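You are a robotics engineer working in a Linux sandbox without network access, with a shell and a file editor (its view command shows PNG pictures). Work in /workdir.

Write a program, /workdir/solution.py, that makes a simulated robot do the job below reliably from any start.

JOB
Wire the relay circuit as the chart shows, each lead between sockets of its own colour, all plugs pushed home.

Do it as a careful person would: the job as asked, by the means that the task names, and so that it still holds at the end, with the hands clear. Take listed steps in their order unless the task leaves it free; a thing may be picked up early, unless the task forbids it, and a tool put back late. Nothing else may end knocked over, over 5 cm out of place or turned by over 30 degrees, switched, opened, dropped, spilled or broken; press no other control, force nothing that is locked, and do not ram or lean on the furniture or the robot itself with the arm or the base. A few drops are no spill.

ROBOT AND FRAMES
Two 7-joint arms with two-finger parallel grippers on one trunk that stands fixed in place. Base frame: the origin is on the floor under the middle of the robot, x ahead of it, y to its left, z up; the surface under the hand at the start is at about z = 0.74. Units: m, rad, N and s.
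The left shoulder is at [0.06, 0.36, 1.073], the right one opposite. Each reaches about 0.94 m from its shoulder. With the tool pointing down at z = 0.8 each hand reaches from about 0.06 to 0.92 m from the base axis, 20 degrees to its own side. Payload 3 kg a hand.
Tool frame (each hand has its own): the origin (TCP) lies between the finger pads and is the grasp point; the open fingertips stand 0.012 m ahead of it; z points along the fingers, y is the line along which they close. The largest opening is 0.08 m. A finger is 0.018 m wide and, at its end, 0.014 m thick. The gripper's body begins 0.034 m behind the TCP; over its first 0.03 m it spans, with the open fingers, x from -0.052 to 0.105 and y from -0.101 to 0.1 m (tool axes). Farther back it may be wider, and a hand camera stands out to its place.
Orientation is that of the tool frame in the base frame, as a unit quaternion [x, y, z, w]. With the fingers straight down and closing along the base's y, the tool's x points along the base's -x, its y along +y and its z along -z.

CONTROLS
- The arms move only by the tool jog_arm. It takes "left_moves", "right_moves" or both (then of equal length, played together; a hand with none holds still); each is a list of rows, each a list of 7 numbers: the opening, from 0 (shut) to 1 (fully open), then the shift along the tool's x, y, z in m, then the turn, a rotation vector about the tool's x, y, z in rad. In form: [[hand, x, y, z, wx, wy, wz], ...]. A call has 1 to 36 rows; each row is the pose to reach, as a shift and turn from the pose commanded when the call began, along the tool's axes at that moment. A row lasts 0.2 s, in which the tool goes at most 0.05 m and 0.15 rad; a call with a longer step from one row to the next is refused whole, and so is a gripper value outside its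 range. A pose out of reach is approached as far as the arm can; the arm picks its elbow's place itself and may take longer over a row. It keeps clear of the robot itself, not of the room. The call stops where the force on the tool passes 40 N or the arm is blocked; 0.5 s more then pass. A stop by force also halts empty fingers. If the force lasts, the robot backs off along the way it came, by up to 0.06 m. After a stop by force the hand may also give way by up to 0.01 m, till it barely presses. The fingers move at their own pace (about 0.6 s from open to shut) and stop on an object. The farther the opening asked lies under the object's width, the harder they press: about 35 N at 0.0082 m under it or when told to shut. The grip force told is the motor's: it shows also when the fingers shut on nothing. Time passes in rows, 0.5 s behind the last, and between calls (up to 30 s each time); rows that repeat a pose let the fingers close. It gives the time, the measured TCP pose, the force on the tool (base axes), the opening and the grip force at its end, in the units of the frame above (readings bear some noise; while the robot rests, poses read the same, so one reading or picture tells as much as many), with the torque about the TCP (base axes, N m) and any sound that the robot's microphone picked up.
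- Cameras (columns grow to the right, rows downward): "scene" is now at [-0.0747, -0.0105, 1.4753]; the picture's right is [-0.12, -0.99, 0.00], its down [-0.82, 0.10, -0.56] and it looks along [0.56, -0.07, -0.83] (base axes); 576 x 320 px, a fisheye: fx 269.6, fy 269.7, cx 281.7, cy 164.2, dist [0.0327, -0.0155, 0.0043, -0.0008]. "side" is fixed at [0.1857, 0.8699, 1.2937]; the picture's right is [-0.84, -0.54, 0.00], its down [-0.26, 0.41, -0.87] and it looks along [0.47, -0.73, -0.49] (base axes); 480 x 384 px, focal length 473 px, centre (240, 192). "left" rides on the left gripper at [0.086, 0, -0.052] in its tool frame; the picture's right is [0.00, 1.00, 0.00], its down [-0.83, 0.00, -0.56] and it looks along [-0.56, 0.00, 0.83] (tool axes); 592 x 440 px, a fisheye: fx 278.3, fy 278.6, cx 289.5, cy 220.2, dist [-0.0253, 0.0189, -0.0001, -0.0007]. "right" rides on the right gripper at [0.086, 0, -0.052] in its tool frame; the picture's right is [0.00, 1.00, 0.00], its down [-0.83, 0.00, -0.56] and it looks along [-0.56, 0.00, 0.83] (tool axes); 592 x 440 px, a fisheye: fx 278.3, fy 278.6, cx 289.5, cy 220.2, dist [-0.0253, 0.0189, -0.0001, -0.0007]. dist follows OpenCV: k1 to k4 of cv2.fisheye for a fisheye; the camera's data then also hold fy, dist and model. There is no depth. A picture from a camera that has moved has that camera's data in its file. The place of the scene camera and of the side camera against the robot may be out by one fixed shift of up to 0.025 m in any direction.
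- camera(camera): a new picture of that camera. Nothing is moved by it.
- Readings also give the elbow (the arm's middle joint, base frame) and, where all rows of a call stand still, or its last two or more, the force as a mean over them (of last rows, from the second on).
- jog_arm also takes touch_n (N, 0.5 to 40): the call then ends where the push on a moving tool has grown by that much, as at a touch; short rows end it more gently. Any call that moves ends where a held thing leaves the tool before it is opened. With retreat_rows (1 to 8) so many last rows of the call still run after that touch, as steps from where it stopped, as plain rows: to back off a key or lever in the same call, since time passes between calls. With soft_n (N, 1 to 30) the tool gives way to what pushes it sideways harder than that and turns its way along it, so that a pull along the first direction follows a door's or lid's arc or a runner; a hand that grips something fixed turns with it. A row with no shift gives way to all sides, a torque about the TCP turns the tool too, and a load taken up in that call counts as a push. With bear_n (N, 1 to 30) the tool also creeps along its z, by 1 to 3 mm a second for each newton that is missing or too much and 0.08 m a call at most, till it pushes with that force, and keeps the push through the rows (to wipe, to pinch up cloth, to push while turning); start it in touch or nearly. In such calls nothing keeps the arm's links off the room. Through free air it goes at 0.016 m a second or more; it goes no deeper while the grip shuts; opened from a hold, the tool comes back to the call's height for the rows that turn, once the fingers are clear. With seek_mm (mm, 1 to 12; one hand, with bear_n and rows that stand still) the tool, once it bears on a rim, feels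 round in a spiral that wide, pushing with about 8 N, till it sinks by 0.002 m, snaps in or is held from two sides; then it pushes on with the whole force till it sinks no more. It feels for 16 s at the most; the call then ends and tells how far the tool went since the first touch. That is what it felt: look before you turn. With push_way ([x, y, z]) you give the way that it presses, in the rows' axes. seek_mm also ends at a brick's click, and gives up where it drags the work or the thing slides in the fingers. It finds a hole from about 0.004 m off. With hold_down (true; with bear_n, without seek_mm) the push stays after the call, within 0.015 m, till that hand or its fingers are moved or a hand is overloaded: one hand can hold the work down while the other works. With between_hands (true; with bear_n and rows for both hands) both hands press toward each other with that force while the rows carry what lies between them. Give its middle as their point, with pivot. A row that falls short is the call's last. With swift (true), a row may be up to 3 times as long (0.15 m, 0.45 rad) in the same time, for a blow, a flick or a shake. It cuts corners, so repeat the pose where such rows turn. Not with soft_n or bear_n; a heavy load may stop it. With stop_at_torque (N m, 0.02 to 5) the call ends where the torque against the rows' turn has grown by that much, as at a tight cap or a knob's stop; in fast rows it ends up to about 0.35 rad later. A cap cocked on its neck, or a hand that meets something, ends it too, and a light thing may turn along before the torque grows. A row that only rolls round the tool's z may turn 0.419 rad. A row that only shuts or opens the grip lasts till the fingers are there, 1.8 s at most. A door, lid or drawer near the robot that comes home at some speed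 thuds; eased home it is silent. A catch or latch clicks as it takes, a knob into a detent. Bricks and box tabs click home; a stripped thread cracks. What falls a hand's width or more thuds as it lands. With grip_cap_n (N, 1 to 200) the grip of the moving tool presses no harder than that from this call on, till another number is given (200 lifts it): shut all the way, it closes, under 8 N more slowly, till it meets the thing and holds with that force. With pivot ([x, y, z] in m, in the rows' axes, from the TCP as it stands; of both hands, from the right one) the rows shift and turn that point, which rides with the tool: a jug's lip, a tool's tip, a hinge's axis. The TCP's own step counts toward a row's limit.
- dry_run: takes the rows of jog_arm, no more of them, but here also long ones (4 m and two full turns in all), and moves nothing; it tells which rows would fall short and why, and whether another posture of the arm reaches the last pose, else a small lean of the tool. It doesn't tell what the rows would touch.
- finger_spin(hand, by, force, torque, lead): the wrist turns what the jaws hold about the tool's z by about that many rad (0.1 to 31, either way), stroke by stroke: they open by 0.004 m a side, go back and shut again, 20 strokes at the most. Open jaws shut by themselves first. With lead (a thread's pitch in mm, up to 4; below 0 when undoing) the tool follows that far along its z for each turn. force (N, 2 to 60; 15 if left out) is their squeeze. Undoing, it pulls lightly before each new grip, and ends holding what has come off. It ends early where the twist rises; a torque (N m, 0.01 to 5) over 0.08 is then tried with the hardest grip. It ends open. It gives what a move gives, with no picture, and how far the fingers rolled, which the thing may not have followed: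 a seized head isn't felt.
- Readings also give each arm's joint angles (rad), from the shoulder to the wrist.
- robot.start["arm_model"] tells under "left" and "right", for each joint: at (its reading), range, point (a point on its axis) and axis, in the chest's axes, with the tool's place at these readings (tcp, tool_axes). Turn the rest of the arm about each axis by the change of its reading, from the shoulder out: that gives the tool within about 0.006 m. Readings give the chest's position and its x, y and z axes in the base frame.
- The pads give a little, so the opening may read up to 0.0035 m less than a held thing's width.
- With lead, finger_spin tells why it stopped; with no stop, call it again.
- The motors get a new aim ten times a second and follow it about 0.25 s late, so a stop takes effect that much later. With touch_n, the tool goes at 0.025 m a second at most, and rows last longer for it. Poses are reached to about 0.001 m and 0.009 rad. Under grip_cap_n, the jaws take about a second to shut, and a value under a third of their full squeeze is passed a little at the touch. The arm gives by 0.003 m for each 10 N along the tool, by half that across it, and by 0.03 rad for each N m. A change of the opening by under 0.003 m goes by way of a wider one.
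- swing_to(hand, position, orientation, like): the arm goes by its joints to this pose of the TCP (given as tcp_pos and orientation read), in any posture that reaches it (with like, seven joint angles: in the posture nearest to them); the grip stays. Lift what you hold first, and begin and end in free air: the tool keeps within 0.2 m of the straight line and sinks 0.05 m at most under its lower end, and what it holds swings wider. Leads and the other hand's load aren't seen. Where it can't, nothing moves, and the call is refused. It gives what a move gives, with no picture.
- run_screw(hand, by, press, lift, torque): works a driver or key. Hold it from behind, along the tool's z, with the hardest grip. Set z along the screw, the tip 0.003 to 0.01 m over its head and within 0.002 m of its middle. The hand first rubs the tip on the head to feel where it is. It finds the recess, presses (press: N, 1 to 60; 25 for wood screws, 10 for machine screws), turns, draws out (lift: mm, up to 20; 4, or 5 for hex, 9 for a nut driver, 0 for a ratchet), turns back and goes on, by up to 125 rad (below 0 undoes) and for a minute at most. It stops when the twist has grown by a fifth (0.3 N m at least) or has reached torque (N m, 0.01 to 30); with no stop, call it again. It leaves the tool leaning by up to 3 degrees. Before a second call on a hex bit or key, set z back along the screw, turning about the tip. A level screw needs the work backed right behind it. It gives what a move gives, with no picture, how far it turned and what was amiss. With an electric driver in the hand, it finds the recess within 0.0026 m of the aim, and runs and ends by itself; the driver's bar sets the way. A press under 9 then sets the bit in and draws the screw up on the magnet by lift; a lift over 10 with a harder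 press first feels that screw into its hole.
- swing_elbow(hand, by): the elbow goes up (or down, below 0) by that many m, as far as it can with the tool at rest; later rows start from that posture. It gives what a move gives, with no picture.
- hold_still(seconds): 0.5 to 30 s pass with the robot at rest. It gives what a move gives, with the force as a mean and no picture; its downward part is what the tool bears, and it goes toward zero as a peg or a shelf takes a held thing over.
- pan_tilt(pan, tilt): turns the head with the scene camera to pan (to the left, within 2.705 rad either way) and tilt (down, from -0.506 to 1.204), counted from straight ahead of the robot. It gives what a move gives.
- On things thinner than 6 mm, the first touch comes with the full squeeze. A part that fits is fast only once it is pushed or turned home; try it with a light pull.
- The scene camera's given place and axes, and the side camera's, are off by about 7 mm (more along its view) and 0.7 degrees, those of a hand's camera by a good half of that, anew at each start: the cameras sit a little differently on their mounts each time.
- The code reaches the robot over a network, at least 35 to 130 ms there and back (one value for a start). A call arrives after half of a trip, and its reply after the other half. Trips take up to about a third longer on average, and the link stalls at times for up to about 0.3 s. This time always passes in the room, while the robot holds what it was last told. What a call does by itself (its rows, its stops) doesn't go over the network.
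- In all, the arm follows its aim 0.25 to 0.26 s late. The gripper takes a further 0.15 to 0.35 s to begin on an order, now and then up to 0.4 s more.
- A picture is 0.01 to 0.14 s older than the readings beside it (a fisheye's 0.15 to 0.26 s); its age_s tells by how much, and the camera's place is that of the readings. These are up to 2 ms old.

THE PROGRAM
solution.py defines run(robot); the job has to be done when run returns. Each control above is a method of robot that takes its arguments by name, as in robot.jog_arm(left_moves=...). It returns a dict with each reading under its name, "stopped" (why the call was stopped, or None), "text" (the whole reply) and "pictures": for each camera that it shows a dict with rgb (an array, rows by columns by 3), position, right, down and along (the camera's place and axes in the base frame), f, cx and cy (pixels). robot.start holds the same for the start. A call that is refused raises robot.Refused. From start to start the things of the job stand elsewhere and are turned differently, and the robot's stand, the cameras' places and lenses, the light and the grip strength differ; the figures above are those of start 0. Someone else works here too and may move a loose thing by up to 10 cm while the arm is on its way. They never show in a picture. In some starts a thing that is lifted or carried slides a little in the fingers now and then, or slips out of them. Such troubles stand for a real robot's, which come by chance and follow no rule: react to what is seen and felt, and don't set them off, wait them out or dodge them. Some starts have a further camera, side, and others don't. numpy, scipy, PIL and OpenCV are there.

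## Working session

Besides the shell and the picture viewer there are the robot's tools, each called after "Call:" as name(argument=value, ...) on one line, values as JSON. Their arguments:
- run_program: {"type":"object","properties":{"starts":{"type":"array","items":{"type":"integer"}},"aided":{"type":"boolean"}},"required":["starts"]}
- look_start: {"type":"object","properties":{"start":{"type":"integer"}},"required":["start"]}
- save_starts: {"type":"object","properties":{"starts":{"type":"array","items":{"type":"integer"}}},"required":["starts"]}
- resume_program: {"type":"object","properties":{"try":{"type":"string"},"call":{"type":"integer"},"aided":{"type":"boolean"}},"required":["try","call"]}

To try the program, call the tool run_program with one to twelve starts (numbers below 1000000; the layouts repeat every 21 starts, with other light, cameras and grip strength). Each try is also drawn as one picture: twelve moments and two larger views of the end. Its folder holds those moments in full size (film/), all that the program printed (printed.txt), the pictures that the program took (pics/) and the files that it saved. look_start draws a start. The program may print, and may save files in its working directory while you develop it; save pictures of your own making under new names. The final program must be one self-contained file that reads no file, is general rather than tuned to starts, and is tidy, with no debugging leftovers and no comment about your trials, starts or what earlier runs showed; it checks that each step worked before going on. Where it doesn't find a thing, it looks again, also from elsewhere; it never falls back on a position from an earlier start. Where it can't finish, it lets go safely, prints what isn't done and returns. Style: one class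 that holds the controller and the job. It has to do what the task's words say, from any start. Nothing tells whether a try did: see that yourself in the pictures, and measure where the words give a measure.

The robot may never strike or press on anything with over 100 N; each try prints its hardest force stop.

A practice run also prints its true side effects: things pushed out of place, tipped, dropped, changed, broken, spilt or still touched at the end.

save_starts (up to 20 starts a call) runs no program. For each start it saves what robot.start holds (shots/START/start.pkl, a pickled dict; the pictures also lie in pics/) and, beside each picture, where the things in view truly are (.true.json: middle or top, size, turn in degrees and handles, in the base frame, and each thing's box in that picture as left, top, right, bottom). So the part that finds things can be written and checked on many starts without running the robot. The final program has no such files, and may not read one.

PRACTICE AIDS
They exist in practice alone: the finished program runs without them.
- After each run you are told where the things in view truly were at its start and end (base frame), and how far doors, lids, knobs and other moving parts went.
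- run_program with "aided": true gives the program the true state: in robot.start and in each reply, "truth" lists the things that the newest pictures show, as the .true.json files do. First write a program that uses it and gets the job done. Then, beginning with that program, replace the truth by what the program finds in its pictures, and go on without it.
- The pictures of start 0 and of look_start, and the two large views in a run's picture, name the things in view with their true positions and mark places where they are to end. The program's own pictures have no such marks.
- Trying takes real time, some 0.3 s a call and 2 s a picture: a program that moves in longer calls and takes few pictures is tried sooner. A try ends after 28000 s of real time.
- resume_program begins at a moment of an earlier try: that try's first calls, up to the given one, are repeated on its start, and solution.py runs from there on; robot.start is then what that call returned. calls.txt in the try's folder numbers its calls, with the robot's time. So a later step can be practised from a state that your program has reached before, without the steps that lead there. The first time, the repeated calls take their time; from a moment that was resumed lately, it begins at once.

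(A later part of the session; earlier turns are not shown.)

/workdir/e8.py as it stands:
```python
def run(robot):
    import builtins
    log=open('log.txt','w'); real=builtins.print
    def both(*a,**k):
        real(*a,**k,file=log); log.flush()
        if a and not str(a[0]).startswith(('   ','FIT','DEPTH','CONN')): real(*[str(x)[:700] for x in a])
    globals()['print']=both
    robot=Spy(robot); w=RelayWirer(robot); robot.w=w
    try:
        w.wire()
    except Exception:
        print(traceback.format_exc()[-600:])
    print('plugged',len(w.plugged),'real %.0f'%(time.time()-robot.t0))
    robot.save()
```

```bash
cd /workdir && ls && wc -l src/*.py e8.py solution.py && cat src/a_head.py
```

```text
__pycache__
a1.py
a2.py
a3.py
an.py
ba.pkl
boards.pkl
ch.py
ds.pkl
ds.py
ds2.py
ds3.py
e1.py
e2.py
e3.py
e4.py
e5.py
e6.py
e7.py
e8.py
el.py
ge.py
geo.py
hv.py
ih.py
lg.sh
lib0.py
mk.sh
mont.py
mv.py
off.py
old
per0.py
pics
pr.sh
runs
sb.sh
shots
solution.py
src
start0
sv.py
t1.py
t2.py
t3.py
t4.py
t5.py
top.py
tr.py
v
   425 src/a_head.py
   276 src/b_motion.py
   457 src/c_job.py
    28 src/dev.py
    14 e8.py
  1200 solution.py
  2400 total
"""Wires the relay trainer with its six banana leads.

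A lead is lifted by one plug and laid out in front of the board with its pins toward the
robot. Each plug is then gripped with the hand leaning back by 45 degrees, so that it points
down when the hand leans forward by as much. Both hand cameras measure how it sits in the
fingers before it is set on its socket and pushed home.

A hand pose is [x, y, z, yaw, tilt, roll] in the base frame: yaw turns about the vertical, a
positive tilt leans the fingertips away from the hand camera's side, and roll leans them
sideways. A plug's pose is the middle of its body's front face and the direction of its pin.
"""
import itertools
from collections import Counter, namedtuple
from contextlib import suppress

import cv2
import numpy as np
from scipy import ndimage
from scipy.optimize import least_squares
from scipy.spatial import cKDTree
from scipy.spatial.transform import Rotation

RED, YELLOW, BLUE = range(3)
COLOUR_NAMES = ("red", "yellow", "blue")
SIDE = {"left": 1, "right": -1}
OTHER = {"left": "right", "right": "left"}
UP = np.array([0.0, 0.0, 1.0])

# The board's frame has its origin on the bench under the middle of the sockets, x toward the
# chart and y toward the sensor module.
SOCKETS = {
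    "SENSOR IN": (0.025, 0.141, RED),
    "SUPPLY 24V a": (0.025, 0.068, RED),
    "SUPPLY 24V b": (0.025, 0.026, RED),
    "RELAY A1": (0.025, -0.026, YELLOW),
    "RELAY 11": (0.025, -0.068, RED),
    "VALVE Y+": (0.025, -0.141, YELLOW),
    "SENSOR OUT": (-0.025, 0.141, YELLOW),
    "SUPPLY 0V a": (-0.025, 0.068, BLUE),
    "SUPPLY 0V b": (-0.025, 0.026, BLUE),
    "RELAY A2": (-0.025, -0.026, BLUE),
    "RELAY 14": (-0.025, -0.068, YELLOW),
    "VALVE Y-": (-0.025, -0.141, BLUE),
}
# The chart's six connections, ordered so that no plug in the front row stands under the
# gripper while it works on the back row.
WIRING = (
    ("RELAY 11", "SUPPLY 24V b"),
    ("SUPPLY 24V a", "SENSOR IN"),
    ("RELAY A1", "SENSOR OUT"),
    ("VALVE Y+", "RELAY 14"),
    ("VALVE Y-", "SUPPLY 0V b"),
    ("RELAY A2", "SUPPLY 0V a"),
)
BENCH_Z = 0.74
BOARD_TOP = 0.06
RING_RADIUS = 0.008
MODULES = np.array([(-0.057, -0.189, 0.0), (0.098, 0.189, BOARD_TOP)])
BASE_PLATE = np.array([(-0.078, -0.193, 0.0), (0.118, 0.193, 0.02)])
CHART = np.array([(0.16, -0.33, 0.0), (0.40, 0.33, 0.28)])
WALL = np.array([(-1.0, -1.0, 0.0), (1.0, -0.60, 1.0)])
BENCH = np.array([(-0.42, -0.59, -1.0), (0.30, 0.62, 1.0)])
LANE = np.array([(-0.42, -0.22, -1.0), (-0.06, 0.22, 1.0)])
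STANDING_PLUG = np.array([(-0.007, -0.007, 0.0), (0.007, 0.007, 0.045)])

PLUG_RADIUS, PLUG_BODY, PIN_RADIUS, PIN = 0.0065, 0.030, 0.002, 0.016
LEAD_DROP = 0.42  # how far the free plug hangs below a held one

# The gripper as boxes in the tool frame.
PALM = ((-0.024, -0.101, -0.10), (0.024, 0.101, -0.034))
HAND_PARTS = (
    PALM,
    ((-0.052, -0.025, -0.09), (-0.024, 0.025, -0.048)),
    ((0.076, -0.016, -0.083), (0.112, 0.016, -0.048)),
    ((-0.045, -0.045, -0.24), (0.045, 0.045, -0.11)),
)
FINGER_WIDTH, FINGER_THICKNESS, FINGERTIP = 0.018, 0.014, 0.012
CAMERA_PLACE, CAMERA_PITCH = np.array([0.086, 0.0, -0.052]), np.radians(34.3)
FULL_OPENING, PICK_OPENING, NARROW_OPENING = 0.08, 0.026, 0.021
HOVER = 0.07
SHOULDER = np.array([0.06, 0.36, 1.073])
POSTURE = (0.0, -0.1, 0.0, 2.3, 0.0, 1.1, 0.0)  # joint angles with the elbow above the shoulder
EASY_TILT = np.radians(-15)  # keeps the wrist well bent
SLANT = np.radians(45)
PATIENCE = 10  # setbacks with one connection before the job is given up

Plug = namedtuple("Plug", "colour front pin score view")
Hold = namedtuple("Hold", "back opening")  # back: from the plug's front face to the TCP
Grasp = namedtuple("Grasp", "hand pose hold plug cost")
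Seat = namedtuple("Seat", "pose joints grasp")

SLANTED_HOLDS = (Hold(0.024, PICK_OPENING), Hold(0.024, NARROW_OPENING))
BODY_HOLDS = (Hold(0.015, PICK_OPENING), Hold(0.015, NARROW_OPENING), Hold(0.022, NARROW_OPENING))
PIN_HOLD = Hold(-0.0115, 0.012)


def unit(v):
    return v / np.linalg.norm(v, axis=-1, keepdims=True)


def turn(vector):
    return Rotation.from_rotvec(vector).as_matrix()


def heading(yaw):
    return np.array([np.cos(yaw), np.sin(yaw), 0.0])


def wrapped(angle):
    return (angle + np.pi) % (2 * np.pi) - np.pi


def posed(position, yaw=0.0, tilt=0.0, roll=0.0):
    return np.r_[position, yaw, tilt, roll]


def tool_axes(pose):
    return Rotation.from_euler("ZXY", [pose[3], pose[5], np.pi - pose[4]]).as_matrix()


def approach(pose):
    """The way out of a grasp at this pose: up, leaning with the hand's roll."""
    return turn(pose[5] * heading(pose[3])) @ UP


def shifted(pose, by):
    return pose + np.r_[by, 0, 0, 0]


def aimed(target, distance, yaw, pitch):
    """The hand pose from which its camera looks at target, pitch away from straight down."""
    eye = target - distance * (np.sin(pitch) * heading(yaw) - np.cos(pitch) * UP)
    pose = posed(eye, yaw, pitch - CAMERA_PITCH)
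    return shifted(pose, -tool_axes(pose) @ CAMERA_PLACE)


def box_points(box, spacing=1.0):
    ticks = [np.linspace(a, b, 2 + int((b - a) / spacing)) for a, b in zip(*box)]
    return np.array(list(itertools.product(*ticks)))


def box_distance(points, box):
    """Signed distance from a box, negative inside."""
    out = np.maximum(box[0] - points, points - box[1])
    return np.linalg.norm(np.maximum(out, 0), axis=-1) + np.minimum(out.max(-1), 0)


def finger_box(side, opening):
    ys = sorted((side * opening / 2, side * (opening / 2 + FINGER_THICKNESS)))
    return (-FINGER_WIDTH / 2, ys[0], PALM[1][2]), (FINGER_WIDTH / 2, ys[1], FINGERTIP)


def fingertips(opening):
    """Points on the ends of both fingers, in the tool frame."""
    return np.array([(x, side * (opening / 2 + y), FINGERTIP) for side in (1, -1)
                     for x in np.linspace(-0.5, 0.5, 7) * FINGER_WIDTH
                     for y in np.linspace(0, FINGER_THICKNESS, 6)])


def resting(pose, opening):
    """The pose, moved along its approach till the fingertips rest on the bench."""
    lowest = pose[2] + (fingertips(opening) @ tool_axes(pose)[2]).min()
    return shifted(pose, (BENCH_Z - lowest) / np.cos(pose[5]) * approach(pose))


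def project(view, points):
    """Pixels of points in a fisheye view."""
    q = (points - view["eye"]) @ view["axes"]
    radius = np.hypot(q[..., 0], q[..., 1]) + 1e-12
    angle = np.arctan2(radius, q[..., 2])
    bent = angle * np.polyval(view["lens"], angle ** 2)
    return q[..., :2] * (bent / radius)[..., None] * view["focal"] + view["centre"]


def rays(view, pixels):
    """Directions of the rays through pixels of a fisheye view."""
    xy = (pixels - view["centre"]) / view["focal"]
    bent = angle = np.linalg.norm(xy, axis=-1, keepdims=True) + 1e-12
    for _ in range(6):
        angle = bent / np.polyval(view["lens"], angle ** 2)
    return np.concatenate([xy * np.sin(angle) / bent, np.cos(angle)], -1) @ view["axes"].T


def on_level(view, pixels, z):
    """Where the rays through pixels meet the level z; far away if they don't."""
    ways = rays(view, pixels)
    return view["eye"] + ways * (z - view["eye"][2]) / np.minimum(ways[..., 2:], -1e-3)


def hidden(view, points):
    """Which points lie behind one of the view's screens, each a box in a frame of its own."""
    behind = np.zeros(points.shape[:-1], bool)
    for origin, axes, (low, high) in view["screens"]:
        eye, ways = (view["eye"] - origin) @ axes, (points - view["eye"]) @ axes + 1e-12
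        a, b = (low - eye) / ways, (high - eye) / ways
        enter, leave = np.minimum(a, b).max(-1), np.maximum(a, b).min(-1)
        behind |= (enter < leave) & (enter < 1) & (leave > 0)
    return behind


def sample(image, pixels):
    return ndimage.map_coordinates(image, [pixels[..., 1], pixels[..., 0]], order=1)


def pixels_of(mask):
    return np.argwhere(mask)[:, ::-1].astype(float)


def colour_maps(rgb):
    """How red, yellow and blue each pixel is, and masks of the three colours."""
    image = rgb.astype(np.float32)
    lit = image[::4, ::4].reshape(-1, 3)
    lit = lit[(lit.min(1) > 35) & (lit.max(1) < 250)]
    image /= np.median(lit / lit.mean(1, keepdims=True), axis=0)
    r, g, b = cv2.split(cv2.GaussianBlur(image, (0, 0), 0.6))
    chroma = np.stack([r - np.maximum(g, b), np.minimum(r, g) - b, b - np.maximum(r, g)])
    strength = chroma / (np.maximum(np.maximum(r, g), b) + 12)
    limit = np.array([0.24, 0.24, 0.17])[:, None, None]
    return chroma, (strength > limit) & (chroma == chroma.max(0))


def plug_match(view, colour, fronts, pins):
    """How well each plug pose agrees with a view, from -1 to 1; hidden parts count as 0."""
    evidence = 2.0 * view["masks"][colour] - 1
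    across = unit(np.cross(pins, fronts - view["eye"]))
    body = np.linspace(-0.027, -0.003, 7)
    regions = (
        (0.36, body, (-0.004, 0.0, 0.004)),
        (-0.22, body, (-0.0095, 0.0095)),
        (-0.14, (0.007, 0.011), (-0.004, 0.0, 0.004)),
        (0.16, (-0.033, -0.037, -0.041, -0.045), (0.0,)),
        (-0.12, (-0.037, -0.041), (-0.0062, 0.0062)),
    )
    score = 0
    for weight, along, aside in regions:
        s, t = np.array(list(itertools.product(along, aside))).T[..., None]
        points = fronts[:, None] + s * pins[:, None] + t * across[:, None]
        score = score + weight * (sample(evidence, project(view, points)) * ~hidden(view, points)).mean(1)
    return score


def coloured(view, colour, points):
    """Which points are seen to have this colour."""
    return (sample(view["masks"][colour].astype(np.float32), project(view, points)) > 0.5) & ~hidden(view, points)


def is_plug(plug):
    """Tells a whole plug from one cut by the picture's edge, and from cables that cross or run together."""
    view, sight = plug.view, unit(plug.front - plug.view["eye"])
    across = unit(np.cross(plug.pin, sight))
    body = (plug.front - np.linspace(0.003, 0.027, 9)[:, None, None] * plug.pin
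            + np.linspace(-0.005, 0.005, 7)[:, None] * across)
    ahead = PLUG_RADIUS * abs(plug.pin @ sight) + np.array([0.003, 0.006])
    beside_pin = (plug.front + ahead[:, None, None, None] * np.cross(sight, across)
                  + np.outer([1, -1], np.linspace(0, 0.012, 13))[..., None] * across)
    forked = coloured(view, plug.colour, beside_pin).any(-1).all()
    in_picture = sample(view["lit"], project(view, plug.front[None] + PIN / 2 * plug.pin))[0]
    return in_picture and not forked and coloured(view, plug.colour, body).mean() > 0.94


def lying_plugs(view, colour, z, allowed):
    """The plugs of a colour that lie on the level z, at places that allowed() accepts."""
    depth = cv2.distanceTransform(view["masks"][colour].astype(np.uint8), cv2.DIST_L2, 5)
    ridge = (depth > 1.5) & (depth > ndimage.maximum_filter(depth, 3) - 0.6)
    points = on_level(view, pixels_of(ridge), z)
    radius = depth[ridge] * np.linalg.norm(points - view["eye"], axis=1) / view["focal"][0]
    points = points[(radius > 0.0038) & (radius < 0.012) & allowed(points) & ~hidden(view, points)]
    points = points[np.unique(np.round(points / 0.003), axis=0, return_index=True)[1]]
    ways = np.array([heading(yaw) for yaw in np.radians(np.arange(0, 360, 15))])
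    middles, pins = np.repeat(points, len(ways), 0), np.tile(ways, (len(points), 1))
    scores = plug_match(view, colour, middles + PLUG_BODY / 2 * pins, pins)
    nudges = np.array(list(itertools.product(np.linspace(-3, 3, 5), (-1, 0, 1), np.linspace(-8, 8, 5))))
    plugs = []
    while len(scores) and scores.max() > 0.55:
        middle, pin = middles[scores.argmax()], pins[scores.argmax()]
        aside = np.cross(UP, pin)
        turned = unit(pin + np.radians(nudges[:, 2:]) * aside)
        fronts = middle + 0.001 * nudges[:, :2] @ [pin, aside] + PLUG_BODY / 2 * turned
        fine = plug_match(view, colour, fronts, turned)
        best = np.argsort(fine)[-5:]
        plugs.append(Plug(colour, fronts[best].mean(0), unit(turned[best].mean(0)), fine.max(), view))
        scores[plug_distance(middles, plugs[-1]) < 0.010] = -1
    return [plug for plug in plugs if plug.score > 0.66 and is_plug(plug)]


def mark_pin(plug):
    """Adds a plug's colourless pin to its view's map of what a finger can't be set down on."""
    view = plug.view
    ends = project(view, plug.front + np.outer([0.003, PIN - 0.003], plug.pin))
    width = 0.007 * view["focal"][0] / np.linalg.norm(plug.front - view["eye"])
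    cv2.line(view["litter"], *(tuple(end) for end in np.round(ends).astype(int).tolist()), 1.0, round(width))


def litter_at(view, points):
    """The share of these places on the bench that leads cover."""
    return sample(view["litter"], project(view, points * (1, 1, 0) + (BENCH_Z + 0.005) * UP)).mean()


def plug_middle(plug):
    return plug.front - PLUG_BODY / 2 * plug.pin


def plug_distance(points, plug):
    """The points' distance from the axis of a plug's body and strain relief."""
    along = np.clip((points - plug.front) @ plug.pin, -0.04, 0)
    return np.linalg.norm(points - plug.front - along[..., None] * plug.pin, axis=-1)


def plug_outline(eye, front, pin):
    """Points on the outline of a plug's coloured part as seen from eye, with outward ways."""
    sight = unit(front - PLUG_BODY / 2 * pin - eye)
    across = unit(np.cross(pin, sight))
    onward = unit(np.cross(sight, across))
    bulge = np.cross(across, pin)
    points, outward = [], []
    for side in (across, -across):
        flank = [(s, PLUG_RADIUS) for s in np.linspace(0.002, 0.028, 10)]
        for s, radius in flank + [(0.033, 0.0032), (0.036, 0.0028), (0.039, 0.0024)]:
            points.append(front - s * pin + radius * side)
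            outward.append(side)
        for rim, sign, offsets in ((front, 1, (0.0032, 0.004, 0.0048)),
                                   (front - PLUG_BODY * pin, -1, (0.0048, 0.0054))):
            toward = np.sign(pin @ (rim - eye)) * -np.sign(bulge @ sight) * sign
            for t in offsets:
                points.append(rim + t * side + toward * np.sqrt(PLUG_RADIUS ** 2 - t * t) * bulge)
                outward.append(sign * onward)
    return np.array(points), np.array(outward)


def outline_edges(view, colour, front, pin, reach):
    """For each outline point: the colour edge near it, the edge's normal, and if it was found."""
    points, outward = plug_outline(view["eye"], front, pin)
    steps = np.linspace(-1, 1, 41)
    span = reach + 0.001
    lines = project(view, points[:, None] + span * steps[:, None] * outward[:, None])
    slope = -ndimage.gaussian_filter1d(sample(view["chroma"][colour], lines), 2, order=1)
    best = np.argmax(slope * np.exp(-steps ** 2), axis=1)
    rows = np.arange(len(points))
    peak = slope[rows, best]
    weights = np.clip(slope - 0.6 * peak[:, None], 0, None) * (abs(np.arange(41) - best[:, None]) < 8)
    edges = (lines * weights[..., None]).sum(1) / (weights.sum(1)[:, None] + 1e-9)
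    normals = unit(lines[:, -1] - lines[:, 0])
    mask = view["masks"][colour].astype(np.float32)
    found = ((peak > 0) & (abs(steps[best]) * span < reach)
             & (sample(mask, edges - 1.5 * normals) > 0.5) & (sample(mask, edges + 3.5 * normals) < 0.5)
             & ~hidden(view, points + 0.001 * outward) & ~hidden(view, points - 0.001 * outward))
    return edges, normals, found


def fit_plug(views, colour, front, pin, normal, leeway):
    """Fits a plug's outline to the views' colour edges.

    The plug lies near the plane with this normal. leeway says how far it may be off along its
    pin, across it, out of the plane (m), and turned in and out of the plane (rad). Returns its
    pose and the number of outline points that fit in each view.
    """
    basis = np.array([pin, np.cross(normal, pin), normal])

    def moved(x):
        x = x * leeway
        swung = unit(pin + x[3:] @ basis[1:])
        return front + x[:3] @ basis + (swung - pin) * PLUG_BODY / 2, swung

    def misses(x, edges):
        return [((project(view, plug_outline(view["eye"], *moved(x))[0]) - at) * normals).sum(1)[found]
                for view, (at, normals, found) in zip(views, edges)]

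    x = np.zeros(5)
    for reach in (0.003, 0.002, 0.0015):
        edges = [outline_edges(view, colour, *moved(x), reach) for view in views]
        x = least_squares(lambda x: np.concatenate(misses(x, edges) + [0.5 * x]), x,
                          loss="soft_l1", f_scale=0.6, max_nfev=12).x
    return *moved(x), [int((abs(miss) < 1.3).sum()) for miss in misses(x, edges)]


def ring_blobs(view, z):
    """Places and colours of the socket-sized patches on the level z."""
    blobs = []
    for colour, mask in enumerate(view["masks"]):
        labels, _ = ndimage.label(ndimage.binary_fill_holes(mask))
        for index, window in enumerate(ndimage.find_objects(labels), 1):
            pixels = pixels_of(labels[window] == index) + (window[1].start, window[0].start)
            if 8 < len(pixels) < 3000:
                patch = on_level(view, pixels, z)[:, :2]
                narrow, wide = 4 * np.sqrt(abs(np.linalg.eigvalsh(np.cov(patch.T))))
                if narrow > 0.009 and wide < 0.024:
                    blobs.append((*patch.mean(0), colour))
    return np.array(blobs).reshape(-1, 3)


def match_sockets(blobs):
    """The place and yaw of the socket pattern that fits the blobs best, and how many fit."""
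    model = np.array(list(SOCKETS.values()))
    pairs = np.argwhere(model[:, None, 2] == blobs[None, :, 2])
    best = (None, 0.0, 0.0)
    for (a, i), (b, j) in itertools.combinations(pairs, 2):
        known, seen = complex(*(model[b] - model[a])[:2]), complex(*(blobs[j] - blobs[i])[:2])
        if abs(known) < 0.08 or abs(abs(known) - abs(seen)) > 0.008:
            continue
        yaw = np.angle(seen / known)
        turned = model[:, :2] @ turn(yaw * UP)[:2, :2].T
        place = blobs[i, :2] - turned[a]
        gaps = np.linalg.norm((turned + place)[:, None] - blobs[None, :, :2], axis=2)
        gaps += model[:, None, 2] != blobs[None, :, 2]
        score = np.clip(1 - (gaps.min(1) / 0.008) ** 2, 0, 1).sum()
        if score > best[2]:
            best = (place, yaw, score)
    return best


def ring_centre(view, colour, guess):
    """The pixel of a socket ring's middle near guess, or None if the ring isn't seen whole."""
    step = 0.0004
    ticks = np.arange(-40, 41) * step
    grid = guess + np.stack([*np.meshgrid(ticks, ticks), np.zeros((81, 81))], -1)
    patch = sample(view["chroma"][colour], project(view, grid))
    level = np.percentile(patch, 93)
    labels, _ = ndimage.label(ndimage.binary_fill_holes(patch > level / 2))
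    if level < 15 or not labels[40, 40]:
        return None
    disc = grid[labels == labels[40, 40]]
    radii = 2 * np.sqrt(abs(np.linalg.eigvalsh(np.cov(disc[:, :2].T))))
    if abs(radii - RING_RADIUS).max() > 0.0009:
        return None
    return project(view, disc.mean(0))
```

```bash
cd /workdir && cat src/b_motion.py
```

```text
class Setback(Exception):
    """A step didn't work; the job looks anew and tries again."""


class RelayWirer:
    """The robot's controller and the wiring job."""

    def __init__(self, robot):
        self.robot = robot
        self.readings = dict(robot.start)
        self.opening = {hand: FULL_OPENING for hand in SIDE}
        self.held = {hand: None for hand in SIDE}
        self.mount = {hand: np.zeros(6) for hand in SIDE}
        self.board, self.yaw = None, 0.0
        self.plugged = {}
        self.missed = []
        self.popped = False
        self.hand_points = np.vstack([box_points(part, 0.012) for part in HAND_PARTS])

    # ---- Arms ----

    def measured(self, hand):
        """The TCP's position and the tool's axes."""
        return (np.array(self.readings[f"{hand}_tcp_pos"]),
                Rotation.from_quat(self.readings[f"{hand}_orientation"]).as_matrix())

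    def pose(self, hand):
        position, axes = self.measured(hand)
        yaw, roll, pitch = Rotation.from_matrix(axes).as_euler("ZXY")
        return posed(position, self.within_range(hand, yaw), wrapped(np.pi - pitch), roll)

    @staticmethod
    def within_range(hand, yaw):
        """The yaw as the wrist takes it; it turns much farther inward than outward."""
        middle = -SIDE[hand] * np.radians(60)
        return middle + wrapped(yaw - middle)

    @staticmethod
    def from_shoulder(hand, point):
        """The level way from a shoulder to a point."""
        return (point - SHOULDER * (1, SIDE[hand], 1)) * (1, 1, 0)

    def heard(self, sound):
        return sound in str(self.readings.get("heard"))

    def rows(self, hand, poses):
        position, axes = self.measured(hand)
        return [[self.opening[hand] / FULL_OPENING, *((pose[:3] - position) @ axes).tolist(),
                 *Rotation.from_matrix(axes.T @ tool_axes(pose)).as_rotvec().tolist()] for pose in poses]

    def steps(self, hand, path, step, gentle):
        """A path cut into rows. A gentle one is averaged over a hanging lead's swing time."""
        poses = [self.pose(hand)]
        for goal in path:
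            change = goal - poses[-1]
            count = max(1, np.linalg.norm(change[:3]) / step, np.linalg.norm(change[3:]) / 0.125)
            poses += list(np.linspace(poses[-1], goal, int(np.ceil(count)) + 1)[1:])
        if gentle:
            padded = np.array(poses[:1] * 5 + poses + poses[-1:] * 5)
            poses = [padded[i:i + 6].mean(0) for i in range(len(poses) + 5)]
        return poses[1:]

    def move(self, paths, step=0.04, rest=0, gentle=False, **options):
        """Moves hands along their paths together. Returns why it stopped short, or None."""
        plans = {hand: self.steps(hand, path, step, gentle) for hand, path in paths.items()}
        length = max(map(len, plans.values())) + rest
        plans = {hand: np.array(plan + plan[-1:] * (length - len(plan))) for hand, plan in plans.items()}
        turned = np.max([np.linalg.norm(plan[:, 3:] - self.pose(hand)[3:], axis=1)
                         for hand, plan in plans.items()], axis=0)
        count = min(36, int((np.maximum.accumulate(turned) < 2.4).sum()))
        moves = {f"{hand}_moves": self.rows(hand, plan[:count]) for hand, plan in plans.items()}
        self.readings = self.robot.jog_arm(**moves, **options)
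        self.popped |= self.heard("pop")
        if self.readings["stopped"] or "out of reach" in self.readings["text"]:
            return self.readings["stopped"] or "out of reach"
        if count < length:
            return self.move({hand: plan[count:] for hand, plan in plans.items()}, 0.048, **options)
        return None

    def go(self, hand, *path, **options):
        """Moves one hand through free air."""
        stopped = self.move({hand: path}, **options)
        if self.held[hand] and not self.holds(hand):
            raise Setback(f"a plug slipped out of the {hand} hand")
        if stopped:
            raise Setback(f"the {hand} hand didn't get through: {stopped}")

    def reaches(self, hand, *path):
        reply = self.robot.dry_run(**{f"{hand}_moves": self.rows(hand, self.steps(hand, path, 0.3, False)[-36:])})
        return "fall short" not in reply["text"]

    def grip(self, hand, opening):
        """Works the fingers; a jolt against the bench may halt them once."""
        self.opening[hand] = opening
        if self.move({hand: [self.pose(hand)]}):
            self.move({hand: [self.pose(hand)]})

    def holds(self, hand):
        width = 2 * (PIN_RADIUS if self.held[hand].hold == PIN_HOLD else PLUG_RADIUS)
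        return abs(self.readings[f"{hand}_opening"] + 0.001 - width) < 0.0025

    def settle(self, hand, pose, tolerance):
        """Works off the error that the joints' friction leaves."""
        for _ in range(4):
            error = pose - self.pose(hand)
            if np.linalg.norm(error[:2]) < tolerance and abs(error[2]) < 0.002 and abs(error[3:]).max() < 0.015:
                return
            self.go(hand, self.pose(hand) + 0.8 * error)

    def lower(self, hand, goal, beyond):
        """Lowers the hand to a pose, slowly at the end, and on by so much unless it touches.

        Returns how far above the pose it ends.
        """
        here, way = self.pose(hand), approach(goal)
        height = (here - goal)[:3] @ way
        depths = np.arange(height + beyond, max(height - 0.005, 0), -0.0012)[::-1]
        self.move({hand: [shifted(here, -depth * way) for depth in depths]}, step=0.005, touch_n=2.5)
        return (self.pose(hand) - goal)[:3] @ way

    def home(self, hand):
        return posed([0.52, self.board[1] + 0.40 * SIDE[hand], BENCH_Z + 0.30], 0, EASY_TILT)

    def aloft(self, hand, position, yaw):
        """A pose for carrying, at or near a position.

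        Close to the shoulder the tool leans, or the arm would fold and swing its elbow out.
        """
        way = self.from_shoulder(hand, position)
        distance, bearing = np.linalg.norm(way), np.arctan2(way[1], way[0]) - yaw
        lean = np.clip(2.5 * (0.60 - distance), 0, 0.6)
        return posed(position - max(0, distance - 0.60) * unit(way), yaw,
                     -lean * np.cos(bearing), -lean * np.sin(bearing))

    def transit(self, hand, goal):
        """A path to goal that passes above the board and its leads."""
        here = self.pose(hand)
        level = BENCH_Z + 0.22
        if np.linalg.norm(goal[:2] - here[:2]) < 0.03:
            return [goal]
        return [shifted(pose, max(0, level - pose[2]) * UP) for pose in (here, goal) if pose[2] < level] + [goal]

    def swing(self, hand, pose, posture=POSTURE):
        """Takes an empty hand to a pose in free air, with the arm near a posture."""
        twist = abs(np.subtract(self.readings[f"{hand}_joint angles"], posture))[[0, 2, 4]]
        if (twist < (0.45, 1.0, 1.0)).all():
            if np.linalg.norm(pose - self.pose(hand)) < 0.03 or not self.move({hand: self.transit(hand, pose)}):
                return
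        if self.pose(hand)[2] < BENCH_Z + 0.24:
            self.move({hand: [shifted(self.pose(hand), (BENCH_Z + 0.26 - self.pose(hand)[2]) * UP)]})
        try:
            self.readings = self.robot.swing_to(
                hand=hand, position=pose[:3].tolist(), like=list(posture),
                orientation=Rotation.from_matrix(tool_axes(pose)).as_quat().tolist())
        except self.robot.Refused:
            pass
        if np.linalg.norm((pose - self.pose(hand))[:3]) > 0.02:
            self.go(hand, *self.transit(hand, pose))

    def withdraw(self, hand):
        """Takes a hand out of the other one's way."""
        self.swing(hand, self.home(hand))

    # ---- Pictures ----

    def screens(self):
        """The things of known shape that may hide a plug."""
        boxes = []
        for hand in SIDE:
            fingers = [finger_box(side, self.readings[f"{hand}_opening"]) for side in (1, -1)]
            boxes += [(*self.measured(hand), np.array(box)) for box in (PALM, *fingers)]
        if self.board is not None:
            boxes.append((self.board, turn(self.yaw * UP), MODULES))
            boxes += [(self.socket(name), np.eye(3), STANDING_PLUG) for name in self.plugged]
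        return boxes

    def view_of(self, hand, picture):
        left, _, right = np.linalg.svd(np.array([picture[k] for k in ("right", "down", "along")]).T)
        chroma, masks = colour_maps(picture["rgb"])
        view = dict(hand=hand, told=(np.array(picture["position"]), left @ right),
                    focal=np.array([picture["f"], picture["fy"]]),
                    centre=np.array([picture["cx"], picture["cy"]]),
                    lens=np.r_[picture["dist"][::-1], 1.0], chroma=chroma, masks=masks,
                    litter=masks.any(0).astype(np.float32), lit=picture["rgb"].max(2) > 12,
                    screens=self.screens())
        return self.mounted(view, self.mount[hand])

    @staticmethod
    def mounted(view, mount):
        """The view with its camera shifted and turned on its mount."""
        eye, axes = view["told"]
        return dict(view, eye=eye + axes @ mount[:3], axes=axes @ turn(mount[3:]))

    def look(self, hand):
        return self.view_of(hand, self.robot.camera(camera=hand)["pictures"][hand])

    def look_from(self, poses):
        """Takes hands to these poses together and returns their views."""
        stopped = self.move({hand: self.transit(hand, pose) for hand, pose in poses.items()}, rest=2)
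        if stopped and stopped != "out of reach":
            raise Setback(f"the way to a viewpoint was blocked: {stopped}")
        return [self.look(hand) for hand in poses]

    # ---- The board ----

    def on_bench(self, x, y, height=0.0):
        """A point given in the board's frame."""
        return self.board + turn(self.yaw * UP) @ [x, y, height]

    def from_board(self, points):
        return (points - self.board) @ turn(self.yaw * UP)

    def socket(self, name):
        return self.on_bench(*SOCKETS[name][:2], BOARD_TOP)

    def spot_board(self, view):
        """Takes the board's rough place from a view, if the view shows it."""
        place, yaw, score = match_sockets(ring_blobs(view, BENCH_Z + BOARD_TOP))
        if score >= 6:
            self.board, self.yaw = np.r_[place, BENCH_Z], yaw
        return score >= 6

    def sight_sockets(self, view):
        """The sockets that a view shows whole, as indices and pixels."""
        if not self.spot_board(view):
            return None
        seen = [(index, ring_centre(view, SOCKETS[name][2], self.socket(name)))
                for index, name in enumerate(SOCKETS)]
        seen = [(index, pixel) for index, pixel in seen if pixel is not None]
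        return (view, *map(np.array, zip(*seen))) if len(seen) >= 4 else None

    def calibrate(self, sightings):
        """Fits the board's pose and both cameras' mounts to the sockets seen in several views."""
        model = np.array([(x, y, BOARD_TOP) for x, y, _ in SOCKETS.values()])
        leeway = np.r_[0.05, 0.05, 0.0005, 0.1, np.tile(np.repeat([0.005, 0.008], 3), 2)]
        first = np.r_[self.board, self.yaw, np.zeros(12)]

        def misses(x):
            fit = first + x * leeway
            mounts = dict(zip(SIDE, fit[4:].reshape(2, 6)))
            points = fit[:3] + model @ turn(fit[3] * UP).T
            return np.concatenate([(project(self.mounted(view, mounts[view["hand"]]), points[which]) - pixels).ravel()
                                   for view, which, pixels in sightings] + [0.4 * x])

        result = least_squares(misses, np.zeros(16), loss="soft_l1", f_scale=0.5)
        fit = first + result.x * leeway
        self.board, self.yaw = fit[:3], fit[3]
        self.mount = dict(zip(SIDE, fit[4:].reshape(2, 6)))
        return np.median(abs(result.fun[:-16]))

    def find_board(self):
        """Finds the board, and measures it and the hand cameras' mounts from several sides."""
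        views = [self.view_of(hand, self.robot.start["pictures"][hand]) for hand in SIDE]
        spots = [(0.50, 0.16), (0.62, 0.25), (0.40, 0.30), (0.62, 0.14)]
        while not any(self.spot_board(view) for view in views):
            if not spots:
                raise Setback("the board is nowhere to be seen")
            x, y = spots.pop(0)
            views = self.look_from({hand: posed([x, y * side, 1.08], tilt=-0.2) for hand, side in SIDE.items()})
        sightings = []
        for hand, side in SIDE.items():
            self.withdraw(OTHER[hand])
            found = []
            for y, yaw, pitch in ((0.04, 35, 50), (-0.06, 0, 34), (0.04, -60, 40), (0.20, -5, 30),
                                  (0.0, -30, 45), (0.08, 15, 25)):
                pose = aimed(self.on_bench(0, y * side, BOARD_TOP), 0.24, *np.radians([yaw * side, pitch]))
                found += filter(None, map(self.sight_sockets, self.look_from({hand: pose})))
                if len(found) == 4:
                    break
            if len(found) < 2:
                raise Setback(f"the {hand} camera doesn't show the sockets")
            sightings += found
        if self.calibrate(sightings) > 0.6:
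            raise Setback("the views of the board don't agree")
```

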